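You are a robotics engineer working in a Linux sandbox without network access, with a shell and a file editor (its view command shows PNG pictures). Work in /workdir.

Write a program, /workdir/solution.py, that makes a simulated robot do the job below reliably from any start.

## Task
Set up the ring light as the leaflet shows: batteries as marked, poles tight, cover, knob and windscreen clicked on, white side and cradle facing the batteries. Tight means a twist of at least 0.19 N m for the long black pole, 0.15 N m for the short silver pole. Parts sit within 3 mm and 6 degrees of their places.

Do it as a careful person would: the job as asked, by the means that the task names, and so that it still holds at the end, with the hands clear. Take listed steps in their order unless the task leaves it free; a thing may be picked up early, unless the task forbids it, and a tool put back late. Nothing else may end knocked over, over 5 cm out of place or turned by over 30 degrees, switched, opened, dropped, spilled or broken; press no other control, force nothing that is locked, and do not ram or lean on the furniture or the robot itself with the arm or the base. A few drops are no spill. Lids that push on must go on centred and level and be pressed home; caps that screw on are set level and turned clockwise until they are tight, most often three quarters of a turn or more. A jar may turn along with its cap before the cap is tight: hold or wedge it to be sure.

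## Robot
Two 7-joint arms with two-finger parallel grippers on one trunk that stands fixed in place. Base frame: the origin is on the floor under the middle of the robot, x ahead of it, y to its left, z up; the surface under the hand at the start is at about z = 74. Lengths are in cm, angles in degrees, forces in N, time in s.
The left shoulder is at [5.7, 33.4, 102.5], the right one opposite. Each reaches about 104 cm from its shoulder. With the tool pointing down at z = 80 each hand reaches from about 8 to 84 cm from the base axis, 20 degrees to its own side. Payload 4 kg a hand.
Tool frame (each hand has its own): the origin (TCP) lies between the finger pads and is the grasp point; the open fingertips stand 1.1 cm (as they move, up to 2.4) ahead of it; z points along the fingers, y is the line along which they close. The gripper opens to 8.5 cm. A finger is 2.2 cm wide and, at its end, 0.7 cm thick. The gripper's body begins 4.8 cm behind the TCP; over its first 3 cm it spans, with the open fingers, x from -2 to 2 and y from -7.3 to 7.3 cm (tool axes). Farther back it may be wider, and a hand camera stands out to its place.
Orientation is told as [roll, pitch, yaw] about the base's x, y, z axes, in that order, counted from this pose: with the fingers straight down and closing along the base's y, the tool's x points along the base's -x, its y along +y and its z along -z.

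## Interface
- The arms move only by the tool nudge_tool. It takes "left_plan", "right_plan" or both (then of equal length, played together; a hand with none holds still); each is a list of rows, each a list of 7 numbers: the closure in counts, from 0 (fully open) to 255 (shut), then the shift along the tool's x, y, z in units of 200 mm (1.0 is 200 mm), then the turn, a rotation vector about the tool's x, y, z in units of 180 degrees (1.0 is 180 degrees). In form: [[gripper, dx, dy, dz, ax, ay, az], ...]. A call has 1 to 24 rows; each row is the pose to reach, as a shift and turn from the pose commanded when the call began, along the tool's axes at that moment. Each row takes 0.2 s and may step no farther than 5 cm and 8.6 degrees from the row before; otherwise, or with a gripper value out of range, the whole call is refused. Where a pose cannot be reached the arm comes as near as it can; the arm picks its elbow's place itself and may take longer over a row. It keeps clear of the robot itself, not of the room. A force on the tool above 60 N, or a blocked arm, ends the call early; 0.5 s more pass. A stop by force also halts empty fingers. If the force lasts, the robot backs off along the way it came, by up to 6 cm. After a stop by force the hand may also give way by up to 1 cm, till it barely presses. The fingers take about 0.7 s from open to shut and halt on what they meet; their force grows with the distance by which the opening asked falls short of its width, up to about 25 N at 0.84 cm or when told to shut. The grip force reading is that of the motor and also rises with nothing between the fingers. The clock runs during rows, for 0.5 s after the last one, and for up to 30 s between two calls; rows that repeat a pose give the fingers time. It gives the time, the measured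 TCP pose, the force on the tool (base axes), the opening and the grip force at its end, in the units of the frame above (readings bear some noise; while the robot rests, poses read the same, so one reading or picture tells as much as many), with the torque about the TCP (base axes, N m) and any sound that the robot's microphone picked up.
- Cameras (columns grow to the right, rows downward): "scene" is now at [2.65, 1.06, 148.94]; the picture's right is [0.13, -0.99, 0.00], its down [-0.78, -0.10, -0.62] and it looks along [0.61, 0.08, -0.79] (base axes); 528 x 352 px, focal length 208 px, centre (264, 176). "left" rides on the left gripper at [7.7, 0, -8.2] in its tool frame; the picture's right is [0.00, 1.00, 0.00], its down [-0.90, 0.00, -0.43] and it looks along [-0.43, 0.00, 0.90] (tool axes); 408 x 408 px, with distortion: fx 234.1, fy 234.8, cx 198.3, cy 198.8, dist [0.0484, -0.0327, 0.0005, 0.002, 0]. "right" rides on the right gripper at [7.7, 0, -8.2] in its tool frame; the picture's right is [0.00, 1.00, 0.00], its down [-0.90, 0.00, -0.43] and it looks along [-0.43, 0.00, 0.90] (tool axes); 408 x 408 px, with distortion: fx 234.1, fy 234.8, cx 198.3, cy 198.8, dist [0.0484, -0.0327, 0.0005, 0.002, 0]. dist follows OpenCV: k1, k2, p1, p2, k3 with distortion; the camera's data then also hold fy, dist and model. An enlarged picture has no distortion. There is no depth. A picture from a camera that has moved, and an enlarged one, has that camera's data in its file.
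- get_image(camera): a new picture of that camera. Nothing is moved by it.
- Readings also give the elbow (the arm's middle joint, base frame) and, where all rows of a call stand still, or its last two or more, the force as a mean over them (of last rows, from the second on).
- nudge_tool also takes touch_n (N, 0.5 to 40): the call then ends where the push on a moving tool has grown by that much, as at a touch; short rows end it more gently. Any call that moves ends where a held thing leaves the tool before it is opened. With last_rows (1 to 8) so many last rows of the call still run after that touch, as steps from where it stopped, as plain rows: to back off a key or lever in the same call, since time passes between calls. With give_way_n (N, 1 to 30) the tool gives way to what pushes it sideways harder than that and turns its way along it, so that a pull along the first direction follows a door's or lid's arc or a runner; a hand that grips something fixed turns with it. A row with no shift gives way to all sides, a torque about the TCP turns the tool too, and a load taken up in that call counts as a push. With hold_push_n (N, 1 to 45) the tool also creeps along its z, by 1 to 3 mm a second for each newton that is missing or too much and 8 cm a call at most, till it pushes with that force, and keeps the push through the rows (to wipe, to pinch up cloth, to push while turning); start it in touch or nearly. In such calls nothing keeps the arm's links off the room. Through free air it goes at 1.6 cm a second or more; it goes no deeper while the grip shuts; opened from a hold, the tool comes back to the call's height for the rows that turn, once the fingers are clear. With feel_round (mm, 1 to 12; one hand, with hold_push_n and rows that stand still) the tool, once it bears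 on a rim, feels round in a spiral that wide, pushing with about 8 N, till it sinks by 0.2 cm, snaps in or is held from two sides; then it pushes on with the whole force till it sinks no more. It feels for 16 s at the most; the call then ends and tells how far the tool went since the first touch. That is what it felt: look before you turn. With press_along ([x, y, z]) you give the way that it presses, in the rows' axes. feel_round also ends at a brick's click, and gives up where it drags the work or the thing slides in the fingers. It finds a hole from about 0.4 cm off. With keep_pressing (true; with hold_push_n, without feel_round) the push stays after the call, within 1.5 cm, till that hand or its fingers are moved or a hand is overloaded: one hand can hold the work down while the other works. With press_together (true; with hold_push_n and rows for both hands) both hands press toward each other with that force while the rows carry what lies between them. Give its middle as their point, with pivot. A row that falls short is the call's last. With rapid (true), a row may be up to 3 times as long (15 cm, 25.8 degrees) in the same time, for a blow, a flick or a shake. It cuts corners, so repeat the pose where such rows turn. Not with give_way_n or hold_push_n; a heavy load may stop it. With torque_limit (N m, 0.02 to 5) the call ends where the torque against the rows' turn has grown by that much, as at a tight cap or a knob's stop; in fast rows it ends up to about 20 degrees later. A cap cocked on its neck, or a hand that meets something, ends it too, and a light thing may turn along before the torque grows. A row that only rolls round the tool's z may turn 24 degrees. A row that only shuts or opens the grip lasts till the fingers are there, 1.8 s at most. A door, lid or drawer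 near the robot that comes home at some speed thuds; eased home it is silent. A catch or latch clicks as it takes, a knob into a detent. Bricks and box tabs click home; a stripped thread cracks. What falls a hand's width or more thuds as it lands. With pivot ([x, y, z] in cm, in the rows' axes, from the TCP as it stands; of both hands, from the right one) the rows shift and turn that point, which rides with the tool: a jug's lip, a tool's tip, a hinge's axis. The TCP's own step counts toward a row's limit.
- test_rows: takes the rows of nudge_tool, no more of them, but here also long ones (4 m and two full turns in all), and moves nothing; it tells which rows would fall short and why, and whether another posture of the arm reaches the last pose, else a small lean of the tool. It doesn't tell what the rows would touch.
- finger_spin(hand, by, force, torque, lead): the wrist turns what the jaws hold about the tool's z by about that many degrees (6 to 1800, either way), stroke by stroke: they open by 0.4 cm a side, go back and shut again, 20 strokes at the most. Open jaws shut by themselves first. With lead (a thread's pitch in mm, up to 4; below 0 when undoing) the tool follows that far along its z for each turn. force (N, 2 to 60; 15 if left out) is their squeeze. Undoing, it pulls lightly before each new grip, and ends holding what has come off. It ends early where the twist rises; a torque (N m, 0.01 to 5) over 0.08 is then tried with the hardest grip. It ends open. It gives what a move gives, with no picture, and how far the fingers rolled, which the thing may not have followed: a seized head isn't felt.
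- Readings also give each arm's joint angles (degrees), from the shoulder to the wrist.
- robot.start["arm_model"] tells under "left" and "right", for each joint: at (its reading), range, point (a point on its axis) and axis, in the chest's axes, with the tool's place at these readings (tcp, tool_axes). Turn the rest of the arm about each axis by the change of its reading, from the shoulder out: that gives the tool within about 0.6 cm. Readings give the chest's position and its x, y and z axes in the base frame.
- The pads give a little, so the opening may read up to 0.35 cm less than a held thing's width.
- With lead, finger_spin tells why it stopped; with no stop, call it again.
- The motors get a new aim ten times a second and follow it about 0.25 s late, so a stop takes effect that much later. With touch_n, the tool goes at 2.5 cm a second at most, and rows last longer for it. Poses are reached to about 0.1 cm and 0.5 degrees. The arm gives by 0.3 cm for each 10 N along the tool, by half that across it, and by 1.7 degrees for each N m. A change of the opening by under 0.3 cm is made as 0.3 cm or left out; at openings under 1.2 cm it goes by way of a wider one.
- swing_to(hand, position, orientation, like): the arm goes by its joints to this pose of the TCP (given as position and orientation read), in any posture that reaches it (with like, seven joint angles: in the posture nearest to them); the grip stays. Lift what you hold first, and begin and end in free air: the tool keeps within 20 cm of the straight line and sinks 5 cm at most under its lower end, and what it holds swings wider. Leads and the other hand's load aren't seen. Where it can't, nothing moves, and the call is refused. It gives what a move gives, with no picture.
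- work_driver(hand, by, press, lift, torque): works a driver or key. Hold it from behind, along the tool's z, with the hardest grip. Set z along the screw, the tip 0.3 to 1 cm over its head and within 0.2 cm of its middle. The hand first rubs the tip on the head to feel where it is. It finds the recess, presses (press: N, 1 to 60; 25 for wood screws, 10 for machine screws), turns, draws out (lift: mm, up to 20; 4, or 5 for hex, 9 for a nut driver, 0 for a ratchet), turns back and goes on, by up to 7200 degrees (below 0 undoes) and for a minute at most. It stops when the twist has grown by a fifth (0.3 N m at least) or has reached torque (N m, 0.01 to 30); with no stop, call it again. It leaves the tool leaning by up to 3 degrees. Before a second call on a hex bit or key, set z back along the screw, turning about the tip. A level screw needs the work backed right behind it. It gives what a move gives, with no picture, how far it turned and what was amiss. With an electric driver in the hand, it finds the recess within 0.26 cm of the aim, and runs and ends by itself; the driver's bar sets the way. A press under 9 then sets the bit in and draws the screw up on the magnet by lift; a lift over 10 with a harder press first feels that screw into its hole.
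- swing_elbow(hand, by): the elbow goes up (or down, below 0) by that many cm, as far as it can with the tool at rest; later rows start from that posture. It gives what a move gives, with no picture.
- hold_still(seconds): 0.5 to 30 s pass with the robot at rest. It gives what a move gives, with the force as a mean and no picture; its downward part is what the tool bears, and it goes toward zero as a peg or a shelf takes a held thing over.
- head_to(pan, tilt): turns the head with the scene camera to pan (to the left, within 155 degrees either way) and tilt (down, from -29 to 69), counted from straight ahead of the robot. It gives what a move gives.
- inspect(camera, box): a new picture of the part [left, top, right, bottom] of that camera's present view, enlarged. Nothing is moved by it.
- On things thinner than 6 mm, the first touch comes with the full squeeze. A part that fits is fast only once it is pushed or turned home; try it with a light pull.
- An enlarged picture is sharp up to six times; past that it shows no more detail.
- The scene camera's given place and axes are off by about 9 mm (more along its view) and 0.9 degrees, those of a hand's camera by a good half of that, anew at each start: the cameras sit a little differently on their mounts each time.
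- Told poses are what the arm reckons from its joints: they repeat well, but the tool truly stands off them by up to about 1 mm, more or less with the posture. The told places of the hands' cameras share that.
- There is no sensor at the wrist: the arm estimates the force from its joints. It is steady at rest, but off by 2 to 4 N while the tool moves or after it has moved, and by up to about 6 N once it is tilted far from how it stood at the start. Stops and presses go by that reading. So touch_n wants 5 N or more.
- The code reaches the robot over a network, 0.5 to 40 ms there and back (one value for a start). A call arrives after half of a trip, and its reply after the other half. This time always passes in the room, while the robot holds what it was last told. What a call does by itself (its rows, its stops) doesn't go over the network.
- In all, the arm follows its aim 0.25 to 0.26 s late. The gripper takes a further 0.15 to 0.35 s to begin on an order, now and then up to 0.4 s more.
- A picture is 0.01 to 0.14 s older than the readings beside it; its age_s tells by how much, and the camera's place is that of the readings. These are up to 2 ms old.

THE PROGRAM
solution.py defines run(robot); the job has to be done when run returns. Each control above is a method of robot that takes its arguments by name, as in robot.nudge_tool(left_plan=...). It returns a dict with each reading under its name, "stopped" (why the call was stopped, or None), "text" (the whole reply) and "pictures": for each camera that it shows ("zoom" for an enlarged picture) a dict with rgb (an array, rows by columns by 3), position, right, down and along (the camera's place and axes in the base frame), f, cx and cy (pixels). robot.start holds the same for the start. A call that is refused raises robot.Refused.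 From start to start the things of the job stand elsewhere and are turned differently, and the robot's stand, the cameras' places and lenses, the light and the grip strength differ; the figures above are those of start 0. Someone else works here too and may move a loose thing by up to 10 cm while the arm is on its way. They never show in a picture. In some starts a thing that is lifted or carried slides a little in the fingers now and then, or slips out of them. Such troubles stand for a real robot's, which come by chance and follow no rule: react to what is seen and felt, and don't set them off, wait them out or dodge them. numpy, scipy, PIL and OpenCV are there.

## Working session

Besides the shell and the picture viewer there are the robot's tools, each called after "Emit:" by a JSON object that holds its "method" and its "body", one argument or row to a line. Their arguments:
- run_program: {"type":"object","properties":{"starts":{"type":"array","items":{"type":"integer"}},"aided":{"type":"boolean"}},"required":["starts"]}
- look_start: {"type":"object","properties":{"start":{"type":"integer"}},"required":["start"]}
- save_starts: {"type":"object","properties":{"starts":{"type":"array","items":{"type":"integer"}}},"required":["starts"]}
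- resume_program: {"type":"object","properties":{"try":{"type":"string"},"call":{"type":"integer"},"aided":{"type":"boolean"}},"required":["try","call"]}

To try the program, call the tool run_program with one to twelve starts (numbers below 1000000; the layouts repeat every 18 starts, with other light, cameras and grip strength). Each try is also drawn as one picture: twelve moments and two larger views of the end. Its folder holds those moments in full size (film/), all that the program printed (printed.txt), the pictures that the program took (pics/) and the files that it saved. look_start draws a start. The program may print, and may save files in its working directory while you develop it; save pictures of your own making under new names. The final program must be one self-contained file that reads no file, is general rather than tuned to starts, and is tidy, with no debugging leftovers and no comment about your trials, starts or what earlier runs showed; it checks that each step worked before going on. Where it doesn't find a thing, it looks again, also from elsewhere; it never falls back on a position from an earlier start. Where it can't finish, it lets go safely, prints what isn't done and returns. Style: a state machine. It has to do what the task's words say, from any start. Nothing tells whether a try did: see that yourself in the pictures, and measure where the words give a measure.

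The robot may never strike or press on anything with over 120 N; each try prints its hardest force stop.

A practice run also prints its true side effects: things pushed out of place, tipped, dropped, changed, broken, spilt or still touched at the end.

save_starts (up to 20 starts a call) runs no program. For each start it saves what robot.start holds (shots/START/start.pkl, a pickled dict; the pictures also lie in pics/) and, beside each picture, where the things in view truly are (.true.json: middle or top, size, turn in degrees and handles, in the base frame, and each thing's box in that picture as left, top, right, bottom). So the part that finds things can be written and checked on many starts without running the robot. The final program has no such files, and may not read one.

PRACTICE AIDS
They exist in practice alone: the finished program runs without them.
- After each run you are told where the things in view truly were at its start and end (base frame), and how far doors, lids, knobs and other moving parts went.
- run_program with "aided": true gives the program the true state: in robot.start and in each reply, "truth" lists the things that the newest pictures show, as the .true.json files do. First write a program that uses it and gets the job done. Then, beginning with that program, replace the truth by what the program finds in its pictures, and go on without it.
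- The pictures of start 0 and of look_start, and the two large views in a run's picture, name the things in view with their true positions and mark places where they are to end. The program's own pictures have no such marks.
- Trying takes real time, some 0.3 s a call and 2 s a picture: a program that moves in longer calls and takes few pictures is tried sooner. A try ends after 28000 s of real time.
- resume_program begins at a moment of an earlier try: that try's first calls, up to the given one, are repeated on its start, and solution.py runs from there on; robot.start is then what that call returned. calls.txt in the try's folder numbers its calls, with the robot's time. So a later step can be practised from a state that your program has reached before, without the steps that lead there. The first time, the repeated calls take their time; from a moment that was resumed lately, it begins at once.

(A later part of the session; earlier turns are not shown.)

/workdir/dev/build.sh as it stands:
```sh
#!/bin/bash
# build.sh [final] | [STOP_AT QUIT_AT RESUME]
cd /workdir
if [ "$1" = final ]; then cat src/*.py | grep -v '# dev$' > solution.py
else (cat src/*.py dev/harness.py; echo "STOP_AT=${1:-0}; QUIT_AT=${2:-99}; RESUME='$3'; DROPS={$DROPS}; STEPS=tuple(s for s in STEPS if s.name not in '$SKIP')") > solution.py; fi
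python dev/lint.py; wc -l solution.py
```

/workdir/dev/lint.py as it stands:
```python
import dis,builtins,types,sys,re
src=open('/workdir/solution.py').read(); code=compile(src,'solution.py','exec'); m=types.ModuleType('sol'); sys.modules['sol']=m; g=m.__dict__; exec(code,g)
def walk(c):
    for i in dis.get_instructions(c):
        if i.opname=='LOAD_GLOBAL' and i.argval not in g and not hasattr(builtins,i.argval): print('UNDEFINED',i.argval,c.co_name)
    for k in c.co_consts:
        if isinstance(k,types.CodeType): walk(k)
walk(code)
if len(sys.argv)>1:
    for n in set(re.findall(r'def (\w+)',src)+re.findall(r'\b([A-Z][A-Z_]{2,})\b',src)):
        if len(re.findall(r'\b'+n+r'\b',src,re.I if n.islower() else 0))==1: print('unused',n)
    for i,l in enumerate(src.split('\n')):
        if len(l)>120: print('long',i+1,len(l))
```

```bash
cd /workdir && cat src/i_job.py
```

```text
# ----------------------------------------------------------------------------- the job

# For the left hand's camera: where it is, what it looks at, and to which side of the hand it stands.
LOOKOUTS = (((62, 44, 109), (62, 22, 74), EY), ((78, 28, 110), (63, 26, 74), EX),
            ((69, 12, 110), (54, 8, 74), EX), ((56, 6, 109), (62, 26, 74), -EY))
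PARKED = ((38, 48, 114), (64, -4, 84), (-0.4, 1, 0))
ASIDE = ((22, 70, 116), (48, 36, 78), (-0.6, 1, 0))
# How far the lookouts are shifted on each round of a search.
ROUNDS = ((0, 0, 0), (-14, 12, 2), (3, -7, 3))
HOVER, FIRST_LOOK = 0.8, 1.2
MISSED = 1.5  # a part that sinks this far below its seat has gone past it
SOFT_OPENING = 3.1
SNAGGED = 9.5  # a pull, in N, that no part's weight explains
# How far the microphone's square peg is turned from where it seems to fit, on each attempt to put it in.
PEG_TWISTS = (0, 0, 9, -9, 18, -18)
OUTERMOST = ('cradle', 'windscreen', 'ring')
MOST_SETBACKS, MOST_MOVES, MOST_TIME = 8, 10, 3600

State = enum.Enum('State', 'SURVEY CHOOSE DRAW_NEAR SHOVE APPROACH GRIP CARRY ALIGN LOWER RELEASE CHECK '
                           'CLICK SCREW VERIFY RECOVER FINISH')


class Job:
    """The state machine: each state is a method that returns the next state, or raises a Setback."""

    def __init__(self, robot):
        self.link = Link(robot)
        self.arms = {side: Arm(self.link, side) for side in SIDES}
        self.eyes, self.scene = Eyes(self.link, self.arms), Scene()
        self.state, self.previous, self.done = State.SURVEY, None, []
        self.transfer = self.origin = self.doubted = None
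        self.holding = False
        self.setbacks = self.moves = self.replans = self.snaps = self.draws = self.verified = 0

    @property
    def step(self):
        return next((step for step in STEPS if step not in self.done), None)

    @property
    def clicked(self):
        """Whether a snap was heard since the present part came to its seat."""
        return self.link.snaps > self.snaps

    def run(self):
        while self.state:
            checkpoint(self)  # dev
            try:
                self.previous, self.state = self.state, getattr(self, self.state.name.lower())()
            except Setback as setback:
                print(f'{self.state.name.lower()}, {self.step.name if self.step else "at the end"}: {setback}')
                self.setbacks += 1
                self.state = State.RECOVER if self.setbacks < MOST_SETBACKS + 3 else None
        undone = [step.name for step in STEPS if step not in self.done]
        print('Not done: ' + ', '.join(undone) if undone else 'The ring light is set up.')

    # Getting about

    def lookout(self, arm, place, offset=(0, 0, 0)):
        """The tool pose for a camera place that is told for the left hand."""
        mirror = np.array([1, arm.sign, 1])
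        eye, target = ((np.add(point, offset) * mirror + self.eyes.gaze[1] * EY) for point in place[:2])
        along = unit(target - eye)
        camera = frame_along(along, np.cross(along, mirror * place[2]), eye)
        return arm.drawn_in((camera @ invert(CAMERA_MOUNT))[None])[0]

    def other(self, arm):
        return next(other for other in self.arms.values() if other is not arm)

    def travel(self, arm, goal):
        """Takes a hand, with what it holds, along a free route to a pose."""
        if np.all(np.less(apart(arm.pose, goal), (0.2, 1))):
            return
        part = self.transfer.part if self.holding and arm is self.transfer.arm else None
        load = part and part.at(self.transfer.held)
        free = routes(arm, arm.pose, goal, self.scene.around(part), arm.opening, load, self.other(arm))
        route = next(filter(arm.can_follow, itertools.islice(free, 8)), None)
        if route is None:
            raise Setback('there is no free route')
        arm.follow(route)
        if apart(arm.pose, route[-1])[0] > 0.6:
            raise Setback('the arm fell short')

    def park(self, arm, *poses):
        """Sends a hand to where it watches the work, or aside if the other one needs the room at some poses."""
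        other, parked = self.other(arm), self.lookout(arm, PARKED)
        crowded = arm_gaps(other, np.array([other.pose, *poses]), arm, parked).min() < 7
        self.travel(arm, self.lookout(arm, ASIDE) if crowded else parked)

    def park_both(self):
        for arm in sorted(self.arms.values(), key=lambda arm: arm.sign * arm.pose[1, 3]):
            self.park(arm)

    def reset(self, arm):
        """Lifts a hand straight up and swings it to its parking place, into the usual posture."""
        arm.rise(max(108 - arm.pose[2, 3], 0), 2.0)
        arm.swing(self.lookout(arm, PARKED))

    def come_before(self, arm, pose, width, part):
        """Brings the open hand to where its way to a grip begins."""
        entry = way_out(arm, pose, width, part, self.scene.around(part))
        if not entry:
            raise Setback(f'the hand has no room at the {part.name}')
        self.park(self.other(arm), pose, shift(z=12) @ pose)
        arm.set_opening(entry[0])
        self.travel(arm, entry[1][-1])
        arm.tare()

    def leave(self, arm, width, part):
        """Opens the hand and takes it clear of a part."""
        straight_back = (width + 0.9, [arm.pose @ shift(z=-4)])
        opening, way = way_out(arm, arm.pose, width, part, self.scene.around(part)) or straight_back
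        arm.set_opening(opening)
        arm.follow(arm.drawn_in(line(arm.pose, way[-1], 0.7, ROW_TURN)))

    def planner(self):
        return Planner(list(self.arms.values()), self.scene.around(), 0.7 * min(self.setbacks, 4))

    def look_at(self, part):
        return self.eyes.zoomed(part.centre, part.shape.radius + 3.5)

    def complete(self):
        self.done.append(self.step)
        self.setbacks = self.moves = 0
        return State.CHOOSE

    # The states

    def survey(self):
        """Looks over the table from many sides, and from yet others while something is missing."""
        views = []
        for arm in () if self.scene.found else self.arms.values():
            views.append(self.eyes.wide(arm.side))
            self.reset(arm)
        self.park_both()
        for number, offset in enumerate(ROUNDS, 1):
            for arm in self.arms.values():
                poses = np.array([self.lookout(arm, place, offset) for place in LOOKOUTS])
                roomy = clearance(self.scene.around(), poses, padded_hand(WIDE_OPEN), 3.0) > 2
                for pose in (*poses[roomy & np.isfinite(arm.strain(poses))], self.lookout(arm, PARKED)):
                    self.travel(arm, pose)
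                    views.append(self.eyes.wide(arm.side))
            self.scene.take_stock(views, self.eyes.overview(), self.doubted)
            if not self.scene.missing and not self.scene.unsure and 2 * number > self.setbacks:
                break
        if self.scene.missing:
            self.scene.phantoms.clear()
        return State.CHOOSE

    def choose(self):
        """Decides what comes next for the leaflet's present step."""
        step, scene = self.step, self.scene
        if not step and self.verified < 3:
            return State.VERIFY
        out_of_tries = self.setbacks >= MOST_SETBACKS or self.moves >= MOST_MOVES
        if not step or out_of_tries or self.link.readings['t'] > MOST_TIME:
            return State.FINISH
        if self.previous not in (State.SURVEY, State.APPROACH) and not scene.review(self.eyes.overview()):
            return State.SURVEY
        parts = [part for part in scene.loose if part.name == step.name]
        if scene.foot.pose is None or not parts and step not in scene.mounted:
            if self.previous != State.SURVEY:
                return State.SURVEY
            self.setbacks += 2
            raise Setback('not found: ' + ', '.join(thing.name for thing in scene.missing))
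        if step in scene.mounted:
            return State.SCREW if step.twist else State.CLICK
        seat = scene.seat(step)
        for part in () if self.replans else parts:
            distance, angle = apart(seat, respun(part.name, part.pose, seat))
            if distance < step.proud + 0.2 and angle < 4:
                self.snaps = self.link.snaps
                return self.seated(part)
        planner = self.planner()
        post_is_free = any(part.name == 'crossbar' for part in scene.loose)
        if post_is_free and self.draws < 3 and planner.foot_shift(scene.foot) is not None:
            return State.DRAW_NEAR
        parts.sort(key=lambda part: planner.source(part).costs.min())
        plans = (planner.next_transfer(part, step.depth + HOVER, scene.loose, scene.coming()) for part in parts)
        self.transfer = next(filter(None, plans), None)
        if not self.transfer:
            self.doubted = parts[0]
            return State.SHOVE
        log('  plan', describe(self.transfer))  # dev
        self.doubted = self.transfer.part
        return State.APPROACH

    def draw_near(self):
        """Slides the foot, by its post, to where the hands can screw the poles on."""
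        foot, planner = self.scene.foot, self.planner()
        self.draws += 1
        way, (poses, widths, flaws) = planner.foot_shift(foot), grips('foot')
        arm, pose = planner.handiest(foot, foot.pose @ poses, widths[0], flaws)
        self.come_before(arm, pose, widths[0], foot)
        self.watch_assembly(self.look_at(foot))
        if arm.creep(pose) > 0.4:
            raise Setback('the hand met something')
        arm.set_opening(0)
        arm.move(shift(*way + 0.3 * unit(way)) @ arm.pose, 0.4)
        foot.pose = shift(*way) @ foot.pose
        self.leave(arm, widths[0], foot)
        self.scene.forget(foot)
        return State.SURVEY

    def shove(self):
        """Pushes a part that can't be gripped out into the open, or else clears the room around it."""
        part, planner = self.doubted, self.planner()
        push = planner.shove(part)
        if not push:
            self.transfer = planner.make_room(part, self.scene.loose)
            if not self.transfer:
                self.scene.mistrust(part.name, part.centre)
                raise Setback(f'neither hand gets at the {part.name}')
            return State.APPROACH
        (arm, pose, way), place = push, part.centre
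        log('  shove', arm.side, pose_text(pose), way)  # dev
        self.moves += 1
        self.come_before(arm, pose, 0, part)
        if not self.scene.relocate(part, self.look_at(part)) or length(part.centre - place) > 1:
            raise Setback(f'the {part.name} is not where it was')
        if arm.creep(pose) > 0.4:
            raise Setback('the hand met something')
        arm.creep(shift(*way + unit(way)) @ pose)
        part.pose = shift(*way) @ part.pose
        self.leave(arm, 0, part)
        return State.CHOOSE if self.scene.relocate(part, self.look_at(part)) else State.SURVEY

    def approach(self):
        """Comes close to the part and looks whether it still lies as the plan assumed."""
        move = self.transfer
        planned, place = move.part.pose @ move.grip, move.part.centre
        self.come_before(move.arm, planned, move.width, move.part)
        if not self.scene.relocate(move.part, self.look_at(move.part)):
            self.scene.mistrust(move.part.name, place)
            raise Setback(f'the {move.part.name} is not where it was')
        pose = move.part.pose @ move.grip
        distance, angle = apart(planned, pose)
        log('  moved %.2f %.1f' % (distance, angle))  # dev
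        fits = (self.planner().has_grip(move.arm, move.part, pose, move.width)
                and way_out(move.arm, pose, move.width, move.part, self.scene.around(move.part)))
        if distance < 0.5 + 0.5 * self.replans and angle < 5 + 5 * self.replans and fits:
            self.replans = 0
            return State.GRIP
        self.replans += 1
        if self.replans > 4:
            raise Setback(f'the {move.part.name} is not seen clearly')
        return State.CHOOSE

    def grip(self):
        """Closes the hand on the part and lifts it a little."""
        move, arm = self.transfer, self.transfer.arm
        pose = move.part.pose @ move.grip
        self.come_before(arm, pose, move.width, move.part)
        if arm.creep(pose) > 0.45:
            raise Setback('the hand met something')
        arm.set_opening(SOFT_OPENING if move.part.name == 'windscreen' else 0)
        if not move.is_held:
            self.scene.mistrust(move.part.name, move.part.centre)
            raise Setback(f'the fingers missed the {move.part.name}')
        self.holding, self.origin, self.moves = True, pose @ move.held, self.moves + 1
        move.held = invert(arm.pose) @ self.origin
        arm.move(shift(z=move.lift) @ arm.pose, 0.5)
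        if arm.bearing < -SNAGGED:
            arm.creep(pose)
            self.holding = False
            raise Setback(f'the {move.part.name} is caught')
        return State.CARRY

    def carry(self):
        """Takes the part to a little above its place."""
        move = self.transfer
        above = shift(z=move.hover + FIRST_LOOK) @ move.placing
        self.park(self.other(move.arm), above, shift(z=10) @ above)
        self.travel(move.arm, above)
        self.park(self.other(move.arm))
        return State.ALIGN

    def watch_assembly(self, views):
        if not self.scene.measure_assembly(views):
            self.scene.forget(self.scene.foot)
            raise Setback('the foot is not where it was')

    def anchors(self):
        """The things relative to which the carried part is to be placed."""
        if self.transfer.final:
            return [self.scene.foot, *self.scene.mounted.values()]
        return self.scene.named('board', 'holders')

    def watch_load(self):
        """Sees how the carried part lies in the hand, and where its seat is."""
        move, arm, part = self.transfer, self.transfer.arm, self.transfer.part
        part.pose = arm.pose @ move.held
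        views = self.eyes.zoomed(part.centre - move.hover / 2 * EZ, part.shape.radius + 4)
        if move.final:
            self.watch_assembly(views)
            move.target = self.scene.seat(self.step) @ turn((part.name == 'microphone') * PEG_TWISTS[move.jams] * EZ)
        backing = self.scene.measure_held(part, arm.pose, views, self.anchors())
        log('    held', round(backing, 2), describe(part), 'in hand', pose_text(invert(arm.pose) @ part.pose @ invert(move.held)))  # dev
        gap = clearance([part], arm.pose[None], hand_balls(arm.opening), floor=0)[0]
        if backing < STILL_THERE or gap > 0.5 or not move.is_held:
            raise Setback(f'the {part.name} is not seen in the hand')
        move.held = invert(arm.pose) @ respun(part.name, part.pose, move.target)
        if part.name == 'knob' and reversal(part, views, self.scene.around(part)) > 0.08:
            move.held, self.origin = move.held @ KNOB_REVERSED, self.origin @ KNOB_REVERSED
            raise Setback('the knob is the wrong way round')

    def align(self):
        """Looks and corrects till the part hangs straight above its place."""
        move, arm = self.transfer, self.transfer.arm
        for _ in range(5):
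            self.watch_load()
            above, sunk = shift(z=move.hover) @ move.placing, move.hover - move.height(arm.pose)
            fits = self.planner().has_grip(arm, move.part, move.placing, move.width, -0.35)
            if not fits or arm.overreach(above) > 0.5:
                return self.respin()
            distance, angle = apart(arm.pose, above)
            log('  align %.2f %.1f' % (distance, angle), above[:3, 3] - arm.pose[:3, 3])  # dev
            if sunk > 0.3:
                arm.rise(sunk)
            if arm.move(above, 0.5, touch_n=9):
                arm.rise(FIRST_LOOK)
            elif distance < 0.12 and angle < 1.5 or not move.is_snug:
                break
        arm.tare()
        return State.LOWER

    def respin(self):
        """Chooses another way round to put down a part that lies in the hand otherwise than planned."""
        move, planner = self.transfer, self.planner()
        poses = [pose for pose in move.target @ spins(move.part.name) @ invert(move.held)
                 if planner.has_grip(move.arm, move.part, pose, move.width, -0.2)]
        strain, best = ranked([(-np.inf, None)] + [
            (-move.arm.strain(np.array([pose, shift(z=move.hover) @ pose])).max(), pose) for pose in poses])[0]
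        self.moves += 1
        if np.isinf(strain) or self.moves > MOST_MOVES:
            raise Setback(f'the {move.part.name} has slid too far in the fingers')
        move.held = invert(best) @ move.target
        return State.CARRY

    def lower(self):
        """Lowers the part into its place, feeling for the way in if it stops on a rim."""
        move, arm, step = self.transfer, self.transfer.arm, self.step
        self.snaps = self.link.snaps
        arm.creep(shift(z=-0.3) @ move.placing)
        if move.height(arm.pose) < -0.22 and move.is_held and not self.clicked:
            arm.creep(shift(z=-MISSED - 0.5) @ move.placing)
        log('  height %.2f' % move.height(arm.pose))  # dev
        if not move.is_snug or not move.is_held:
            return State.RELEASE
        height, proud = move.height(arm.pose), move.final * step.proud
        if height > proud + 0.12:
            height = move.height(arm.press(7))
            log('  height %.2f' % height)  # dev
        if height > proud + 0.35:
            height = move.height(arm.press(10, feel_round=4))
            log('  FELT height %.2f' % height)  # dev
        if height > proud + 0.35 or height < -MISSED and not self.clicked:
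            arm.rise(move.hover + FIRST_LOOK - height)
            move.jams += 1
            if move.jams >= (len(PEG_TWISTS) if move.part.name == 'microphone' else 3):
                raise Setback(f'the {move.part.name} does not go in')
            return State.ALIGN
        if move.final and step.click and not self.clicked:
            arm.press(step.click)
            log('  height %.2f' % move.height(arm.pose), self.link.snaps - self.snaps)  # dev
        return State.RELEASE

    def release(self):
        """Lets go of the part; one that is in the crossbar first steers that square to the foot."""
        move, arm = self.transfer, self.transfer.arm
        if move.final and self.step.parent == 'crossbar':
            before = self.scene.seat(self.step)
            self.scene.square_up('crossbar')
            move.target = self.scene.seat(self.step)
            if apart(before, move.target)[0] > 0.12:
                arm.move(move.target @ invert(before) @ arm.pose, 0.2)
        move.part.pose, self.holding = move.target, False
        self.leave(arm, move.width, move.part)
        return State.CHECK if move.final else State.CHOOSE

    def is_seated(self, step, part, rise=0.0, slack=1.0, unseen=False):
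        """Looks, also from afar, whether a part sits in its seat or that much above it."""
        anchors = [body for body in (self.scene.foot, *self.scene.mounted.values()) if body is not part]
        for _ in range(2):
            views = self.look_at(part)
            self.watch_assembly(views)
            part.pose = seat = shift(z=rise) @ self.scene.seat(step)
            backing, samples = self.scene.measure(part, stiffness((0.3, 0.3, 0.3, 3, 3, 5)), views, anchors)
            distance, angle = apart(seat, respun(part.name, part.pose, seat))
            log('  seated? %.2f n%d %.2f %.1f' % (backing, samples, distance, angle), pose_text(invert(seat) @ part.pose), describe(part))  # dev
            if backing > STILL_THERE and distance < 0.28 * slack and angle < 4.5 * slack:
                return True
            if support(part.at(seat), views, self.scene.around(part))[0] > max(backing - 0.03, 0.38):
                return True
            self.park_both()
        return unseen and samples < 20

    def check(self):
        """Looks whether the part has stayed in its seat."""
        step, part = self.step, self.transfer.part
        if not self.is_seated(step, part, 0 if self.clicked else step.proud, 2 if step.proud else 1):
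            raise Setback(f'the {part.name} is not in its seat')
        return self.seated(part)

    def seated(self, part):
        """Takes a part for mounted, and tells what is still to be done with it."""
        self.scene.mount(self.step, part)
        if self.step.twist:
            return State.SCREW
        return State.CLICK if self.step.click and not self.clicked else self.complete()

    def click(self):
        """Presses a part home with the shut fingers."""
        part = self.scene.mounted[self.step]
        top = np.append(part.centre[:2], (placed_balls(part) @ (0, 0, 1, 1)).max())
        poses = np.array([frame(TOOL_DOWN, top) @ spin @ turn(tilt * EY) @ shift(z=-fingertip(0))
                          for spin in spins('hand') for tilt in (0, -15, 15, -30, 30)])
        arm, pose = self.planner().handiest(part, poses, 0)
        self.come_before(arm, pose, 0, part)
        arm.creep(shift(z=-0.2) @ pose)
        arm.press(self.step.click * (1.1 + 0.1 * self.setbacks))
        self.leave(arm, 0, part)
        if not self.is_seated(self.step, part, slack=1 + self.clicked):
            self.give_up_seat(self.step)
        if not self.clicked and self.setbacks < 2:
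            raise Setback('no click was heard')
        return self.complete()

    def screw(self):
        """Takes a pole from above and turns it until it is tight."""
        part = self.scene.mounted[self.step]
        point, _, width, _ = PINCHES[part.name][0]
        arm, pose = self.planner().handiest(part, screwing_poses(part), width)
        self.come_before(arm, pose, width, part)
        self.watch_assembly(self.look_at(part))
        if arm.creep(frame(pose[:3, :3], apply(part.pose, point))) > 0.45:
            raise Setback('the hand met something')
        arm.set_opening(0)
        twist = float(np.clip(0.0105 * arm.reading('grasp_force'), self.step.twist + 0.05, 0.34))
        tight = abs(arm.opening - width) < 0.5 and arm.screw(twist)
        self.leave(arm, width, part)
        arm.unwind()
        if tight and self.is_seated(self.step, part):
            return self.complete()
        if not self.is_seated(self.step, part, self.step.proud / 2, 2):
            self.give_up_seat(self.step)
        raise Setback(f'the {part.name} is not screwed home')

    def give_up_seat(self, step):
        """Takes a part that was mounted for a loose one again."""
        self.doubted = self.scene.mounted.pop(step)
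        self.done = [other for other in self.done if other is not step]
        raise Setback(f'the {step.name} is not in its seat')

    def verify(self):
        """With the hands clear, looks whether the outermost parts, and so those that bear them, are in place."""
        self.park_both()
        self.verified += 1
        for step, part in list(self.scene.mounted.items()):
            if step.name in OUTERMOST and not self.is_seated(step, part, slack=1.2 + bool(step.click), unseen=True):
                self.give_up_seat(step)
        return State.FINISH

    def recover(self):
        """Puts back what the hand holds, gets the hands clear and looks anew."""
        move, self.replans = self.transfer, 0
        if self.holding and move.is_held and move.target is not self.origin:
            move.target, move.hover, move.final, move.jams = self.origin, move.lift, False, 0
            return State.CARRY
        for arm in self.arms.values():
            if apart(arm.pose, self.lookout(arm, PARKED))[0] > 1:
                if self.holding and arm is move.arm and arm.opening > 0.3:
                    arm.creep(shift(z=TABLE_HEIGHT + 2.5 - arm.pose[2, 3]) @ arm.pose)
                self.holding = False
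                arm.set_opening(arm.opening + 0.9)
                arm.follow(arm.drawn_in(line(arm.pose, arm.pose @ shift(z=-4), 0.7, ROW_TURN)))
                self.reset(arm)
        return State.SURVEY if self.setbacks < MOST_SETBACKS else State.FINISH

    def finish(self):
        self.park_both()


def run(robot):
    Job(robot).run()
```

```bash
cd /workdir && python - <<'E'
import cv2,numpy as np
r='runs/032_start111/pics/'
rows=[]
sets=[97,144,151,196,232,239,285,321,364,405,411,454,489]
ims=[]
for s in sets:
    for k in range(3):
        im=cv2.imread(r+'%03d_zoom.png'%(s+k)); h,w=im.shape[:2]; im=im[:, (w-h)//2:(w+h)//2] if w>h else im
        im=cv2.resize(im,(210,210),interpolation=cv2.INTER_AREA); cv2.putText(im,str(s+k),(3,14),0,.5,(0,255,255),1); ims.append(im)
while len(ims)%6: ims.append(ims[0]*0)
cv2.imwrite('v/a.png',np.vstack([np.hstack(ims[i:i+6]) for i in range(0,len(ims),6)]))
E
```

```text
(no output)
```

View /workdir/v/a.png

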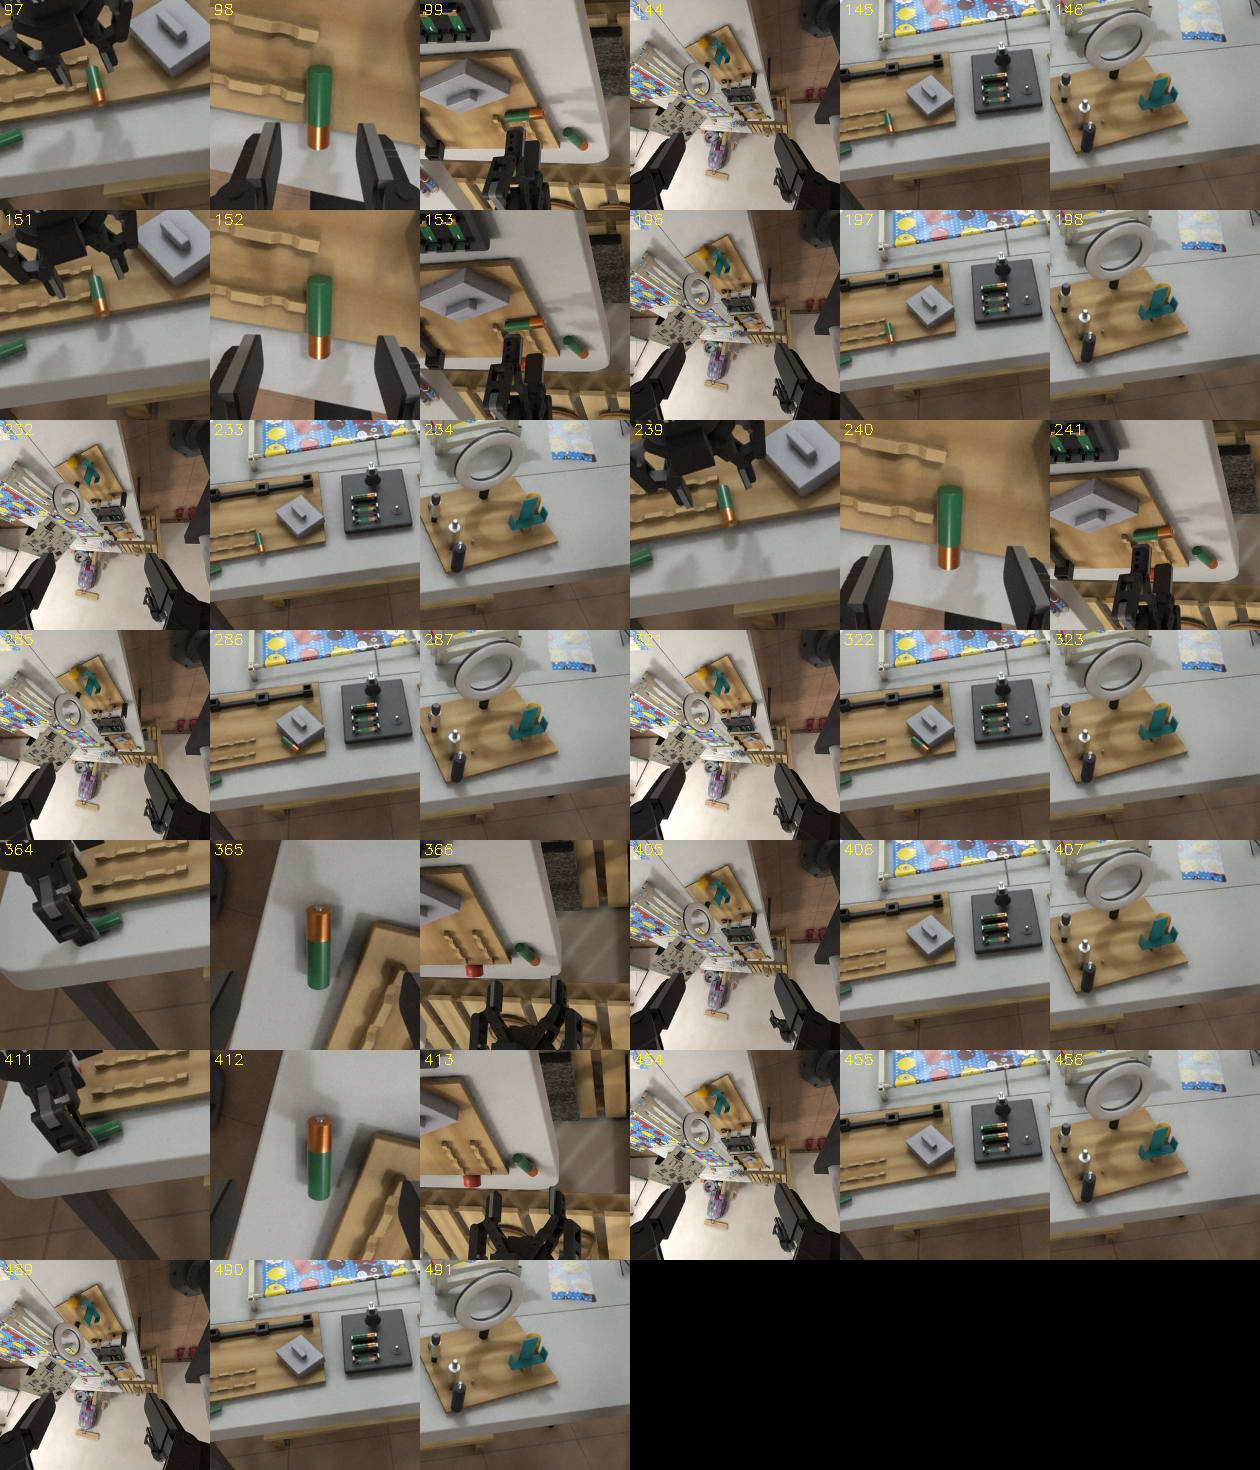

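```bash
cd /workdir && dev/build.sh 4 99
```

```text
2625 solution.py
```

Emit:
{"method": "run_program", "body": {
  "starts": [110,111],
  "aided": true
}}

```text
start 110: the program ran to its end; ended at 291 s after 197 calls; force stops 0; side effects: none; picture: runs/033_start110/film.png
truly, at the start (base frame, cm): ring light foot middle [58.5, 7.0, 77.8], turned -90.0 degrees; crossbar middle [60.4, 32.3, 76.3], turned -87.0 degrees; small light ring middle [63.0, -23.9, 84.4], turned -93.0 degrees; phone cradle middle [51.1, -27.9, 79.6], turned -93.0 degrees; microphone middle [58.8, -8.0, 79.3], turned 39.0 degrees; battery middle [69.0, 27.8, 74.7], turned -82.0 degrees; battery middle [54.6, 44.2, 75.8], turned -91.0 degrees; battery middle [47.2, 34.7, 76.2], turned 3.0 degrees; battery cover middle [49.8, 26.7, 76.7], turned -131.0 degrees; dimmer knob middle [54.4, 16.8, 75.2], turned 16.0 degrees; short silver pole middle [46.6, -24.6, 78.6], turned -5.0 degrees; foam windscreen middle [49.9, -7.8, 77.0], turned 162.0 degrees; battery parts board middle [53.9, 31.9, 74.9], turned -87.0 degrees; ring parts board middle [56.7, -20.6, 75.5], turned -93.0 degrees; A-marked shoe rack shelf middle [86.5, 15.5, 75.9], turned 5.0 degrees
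truly, at the end (base frame, cm): ring light foot middle [58.6, 7.0, 77.8], turned -90.0 degrees; crossbar middle [60.4, 32.3, 76.3], turned -87.0 degrees; small light ring middle [63.0, -23.9, 84.4], turned -93.0 degrees; phone cradle middle [51.1, -27.9, 79.6], turned -93.0 degrees; microphone middle [58.8, -8.0, 79.3], turned 39.0 degrees; battery middle [55.6, 9.5, 76.4], turned -90.0 degrees; battery middle [58.6, 9.5, 76.3], turned -90.0 degrees; battery middle [52.6, 9.5, 76.4], turned -90.0 degrees; battery cover middle [55.6, 9.5, 77.2], turned -90.0 degrees; dimmer knob middle [54.4, 16.8, 75.2], turned 16.0 degrees; long black pole middle [73.9, -19.6, 75.3], turned 84.0 degrees; short silver pole middle [46.6, -24.6, 78.6], turned -5.0 degrees; foam windscreen middle [49.9, -7.8, 77.0], turned 162.0 degrees; battery parts board middle [53.9, 32.0, 74.9], turned -87.0 degrees; ring parts board middle [56.7, -20.6, 75.5], turned -93.0 degrees; A-marked shoe rack shelf middle [86.5, 15.5, 75.9], turned 5.0 degrees
halted 4

start 111: the program ran to its end; ended at 246 s after 187 calls; force stops 0; side effects: none; picture: runs/033_start111/film.png
truly, at the start (base frame, cm): ring light foot middle [63.5, -3.0, 77.8], turned -90.0 degrees; crossbar middle [69.8, 22.6, 76.3], turned -86.0 degrees; small light ring middle [68.6, -30.4, 84.4], turned -81.0 degrees; phone cradle middle [57.6, -36.7, 79.6], turned -81.0 degrees; microphone middle [62.9, -17.5, 79.3], turned 156.0 degrees; battery middle [63.8, 23.2, 75.8], turned 78.0 degrees; battery middle [49.7, 32.0, 74.7], turned 108.0 degrees; battery middle [54.5, 22.1, 75.8], turned -165.0 degrees; battery cover middle [60.2, 13.8, 76.7], turned -55.0 degrees; dimmer knob middle [57.2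, 36.0, 75.4], turned -114.0 degrees; long black pole middle [50.0, -19.6, 79.3], turned 13.0 degrees; short silver pole middle [56.5, -20.3, 78.6], turned 40.0 degrees; foam windscreen middle [63.8, -40.5, 77.0], turned -89.0 degrees; battery parts board middle [63.3, 22.2, 74.9], turned -86.0 degrees; ring parts board middle [61.7, -28.4, 75.5], turned -81.0 degrees
truly, at the end (base frame, cm): ring light foot middle [63.5, -3.0, 77.8], turned -90.0 degrees; crossbar middle [69.8, 22.6, 76.3], turned -86.0 degrees; small light ring middle [68.6, -30.4, 84.4], turned -81.0 degrees; phone cradle middle [57.6, -36.7, 79.6], turned -81.0 degrees; microphone middle [62.9, -17.5, 79.3], turned 156.0 degrees; battery middle [63.5, -0.5, 76.3], turned -90.0 degrees; battery middle [57.5, -0.5, 76.3], turned -90.0 degrees; battery middle [60.5, -0.5, 76.3], turned -90.0 degrees; battery cover middle [60.5, -0.5, 77.2], turned -90.0 degrees; dimmer knob middle [57.2, 36.0, 75.4], turned -114.0 degrees; long black pole middle [50.0, -19.6, 79.3], turned 13.0 degrees; short silver pole middle [56.5, -20.3, 78.6], turned 40.0 degrees; foam windscreen middle [63.8, -40.5, 77.0], turned -89.0 degrees; battery parts board middle [63.3, 22.2, 74.9], turned -86.0 degrees; ring parts board middle [61.7, -28.4, 75.5], turned -81.0 degrees; A-marked shoe rack shelf middle [91.5, 5.5, 75.9], turned 5.0 degrees
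halted 4
```

```bash
cd /workdir && cp v/solution_032.py solution.py && grep -n -A14 "^GRIP" runs/033_start111/log.txt | cut -c1-210 | head -80; grep -n "plan\|!!" runs/033_start111/log.txt runs/033_start110/log.txt | cut -c1-220
```

```text
43:GRIP battery call 46 t=94 real 125
44-      #47 nudge l10 t=97 {'touch_n': 7.0} [63.83 23.23 77.76] F [-3.8 -1.4  1.2] w 3.61 0.2   
45-      #48 nudge l1 t=98  [63.83 23.23 77.76] F [-3.8 -1.4  1.3] w 1.41 23.5   
46-      #49 nudge l4 t=100  [63.88 23.24 79.59] F [-2.8 -1.3 -1.7] w 1.41 23.5   
47-CARRY battery call 49 t=100 real 129
48-      #51 nudge l15 t=104  [63.64 11.06 83.04] F [-1.4  1.9 -1.1] w 1.41 23.6   
49-      #52 nudge l14 t=107  [63.47 -0.6  81.44] F [-2.6 -0.4 -1.1] w 1.41 24.6   
50-ALIGN battery call 52 t=107 real 136
51-    assembly [63.48 -3.06 77.82] yaw -90.0 tilt 0.2 | err [-0.02 -0.06  0.02] yaw -90 tilt 0 [0.64] [622] []
52-    slips 0.58 best 0.58
53-    held 0.63 [63.43 -0.43 79.57] yaw -88.7 tilt 92.1 | err [-0.07 -0.03  0.07] yaw -90 tilt 19 in hand [-0.06  0.01 -0.07] [ 0.  -1.6 -1.3]
54-  align 1.21 2.4 [ 0.05 -0.06 -1.21]
55-      #56 nudge l3 t=109 {'touch_n': 9} [63.56 -0.68 80.3 ] F [-1.7 -0.7 -2.5] w 1.41 24.1   
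56-    assembly [63.48 -3.05 77.81] yaw -89.9 tilt 0.2 | err [-0.02 -0.05  0.01] yaw -90 tilt 0 [0.65] [599] []
57-    slips 0.59 best 0.59
--
86:GRIP battery call 81 t=132 real 172
87-      #82 nudge l8 t=135 {'touch_n': 7.0} [54.27 22.85 78.13] F [-2.2 -0.2  1.2] w 6.65 0.0   
88-      #83 nudge l1 t=137  [54.27 22.86 78.15] F [-2.   0.   1.3] w 5.02 23.7   
89-      #84 nudge l4 t=138  [54.3  22.86 80.04] F [-2.7 -0.6 -3.4] w 5.02 23.1   
90-CARRY battery call 84 t=138 real 177
91-      #86 nudge l13 t=141  [59.69 -0.57 81.65] F [-3.1  0.   0.1] w 5.02 23.8   
92-ALIGN battery call 86 t=141 real 180
93-    assembly [63.5  -3.03 77.79] yaw -90.1 tilt 0.2 | err [ 0.   -0.03 -0.01] yaw -90 tilt 0 [0.65 0.49] [481  87] []
94-    slips 0.59 best 0.59
95-    held 0.6 [60.54 -0.51 79.31] yaw -90.7 tilt 89.9 | err [ 0.04 -0.01  0.01] yaw -90 tilt 18 in hand [ 0.08 -0.09 -0.02] [-0.5  0.2  0.6]
96-    has_grip gap -0.04 [0.05]
97-  align 0.98 0.7 [-0.04 -0.03 -0.98]
98-      #90 nudge l2 t=143 {'touch_n': 9} [59.72 -0.52 80.82] F [-2.3  0.2 -1.4] w 5.02 23.7   
99-    assembly [63.5  -3.05 77.79] yaw -90.1 tilt 0.1 | err [-0.   -0.05 -0.01] yaw -90 tilt 0 [0.66 0.51] [490  87] []
100-    slips 0.52 best 0.52
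--
145:GRIP battery call 132 t=188 real 235
146-      #133 nudge l10 t=191 {'touch_n': 7.0} [49.65 32.01 76.64] F [-2.4  0.8 -0.4] w 2.2 0.0   
147-      #134 nudge l1 t=192  [49.65 32.01 76.63] F [-2.4  0.8 -0.4] w 1.37 24.1   
148-      #135 nudge l4 t=193  [49.65 32.1  78.49] F [-2.1  0.6 -1.9] w 1.37 23.8   
149-CARRY battery call 135 t=193 real 240
150-      #137 nudge l14 t=196  [53.67 15.47 82.65] F [-3.8  0.5 -2.3] w 1.37 23.8   
151-      #138 nudge l13 t=200  [57.56 -0.49 81.4 ] F [-2.6  2.4  0. ] w 1.37 23.7   
152-ALIGN battery call 138 t=200 real 249
153-    assembly [63.51 -3.03 77.8 ] yaw -90.1 tilt 0.1 | err [ 0.01 -0.03 -0.  ] yaw -90 tilt 0 [0.63 0.5  0.55] [368  86  73] []
154-    slips 0.60 best 0.60
155-    held 0.58 [57.5  -0.4  79.48] yaw -89.1 tilt 91.6 | err [-0.1  -0.   -0.02] yaw -90 tilt 144 in hand [-0.07  0.    0.  ] [ 0.  -1.4 -0.7]
156-  align 1.14 1.8 [ 0.   -0.06 -1.14]
157-      #142 nudge l3 t=202 {'touch_n': 9} [57.59 -0.51 80.25] F [-2.1  0.9  0.5] w 1.37 23.5   
158-    assembly [63.51 -3.05 77.79] yaw -90.4 tilt 0.1 | err [ 0.01 -0.05 -0.01] yaw -90 tilt 0 [0.62 0.53 0.48] [336  80  76] []
159-    slips 0.55 best 0.55
--
183:GRIP cover call 163 t=221 real 281
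184-      #164 nudge l10 t=225 {'touch_n': 7.0} [60.24 13.8  79.79] F [-3.2  2.   2. ] w 3.46 0.0   
185-      #165 nudge l1 t=226  [60.24 13.8  79.78] F [-3.2  2.   2.1] w 1.22 23.4   
186-      #166 nudge l4 t=228  [60.23 13.83 81.61] F [-3.  -0.1 -0.4] w 1.22 24.4   
187-CARRY cover call 166 t=228 real 287
188-      #168 nudge l7 t=230  [60.55 -0.58 83.6 ] F [-1.5  0.4 -0.2] w 1.22 23.6   
189-ALIGN cover call 168 t=230 real 290
190-    assembly [63.5  -3.03 77.79] yaw -90.0 tilt 0.1 | err [ 0.   -0.03 -0.01] yaw -90 tilt 0 [0.59 0.31 0.3  0.41] [348  34  23  52] []
191-    slips 0.50 best 0.50
192-    held 0.54 [60.46 -0.52 80.54] yaw -90.2 tilt 0.6 | err [-0.04 -0.02  0.04] yaw -90 tilt 0 in hand [-0.11 -0.07  0.08] [-0.2  0.7  0.1]
193-  align 1.05 0.8 [ 0.08 -0.02 -1.04]
194-      #172 nudge l3 t=233 {'touch_n': 9} [60.64 -0.55 82.63] F [-0.9  0.9  0.8] w 1.22 23.3   
195-    assembly [63.49 -3.04 77.79] yaw -90.0 tilt 0.1 | err [-0.01 -0.04 -0.01] yaw -90 tilt 0 [0.59 0.2  0.13 0.36] [321   8   9  34] []
196-    slips 0.50 best 0.50
197-    held 0.56 [60.5  -0.51 79.58] yaw -90.0 tilt 0.3 | err [ 0.   -0.01 -0.02] yaw -90 tilt 1 in hand [-0.01  0.04 -0.01] [ 0.3 -0.  -0.1]
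runs/033_start111/log.txt:37:  plan battery left final=True cost 1.0 w 1.4 tilt 1>1 grip [1.92 0.02 2.5 ] pick [63.82 23.19 77.75] put [63.54 -0.53 78.29]
runs/033_start111/log.txt:80:  plan battery left final=True cost 4.8 w 5.0 tilt 0>1 grip [2.34 0.79 2.5 ] pick [54.28 22.86 78.17] put [59.71 -0.54 78.69]
runs/033_start111/log.txt:137:  plan battery left final=True cost 1.5 w 1.4 tilt 1>1 grip [1.92 0.02 2.5 ] pick [49.67 32.03 76.63] put [57.48 -0.53 78.27]
runs/033_start111/log.txt:176:  plan cover left final=True cost 0.8 w 1.2 tilt 0>0 grip [-0.   -0.    4.57] pick [60.24 13.8  79.75] put [60.54 -0.54 80.17]
runs/033_start111/log.txt:216:!! halted 4
runs/033_start110/log.txt:37:  plan battery left final=True cost 1.0 w 1.4 tilt 1>1 grip [ 1.92 -0.02  2.5 ] pick [68.87 27.85 76.59] put [58.45  9.43 78.22]
runs/033_start110/log.txt:43:!! approach, battery: the battery is not where it was
runs/033_start110/log.txt:66:  plan battery left final=True cost 1.3 w 1.4 tilt 1>1 grip [ 1.92 -0.02  2.5 ] pick [54.43 44.26 77.71] put [58.47  9.42 78.22]
runs/033_start110/log.txt:99:  plan battery left final=True cost 1.2 w 1.4 tilt 1>1 grip [ 1.92 -0.02  2.5 ] pick [67.48 21.64 76.59] put [55.39  9.43 78.24]
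runs/033_start110/log.txt:133:  plan battery left final=True cost 1.5 w 1.4 tilt 0>1 grip [1.92 0.   2.5 ] pick [47.06 34.69 77.9 ] put [52.41  9.4  78.24]
runs/033_start110/log.txt:169:  plan cover left final=True cost 0.8 w 1.2 tilt 0>0 grip [0.   0.   4.57] pick [49.71 26.65 79.67] put [55.5   9.39 80.16]
runs/033_start110/log.txt:207:!! halted 4
```

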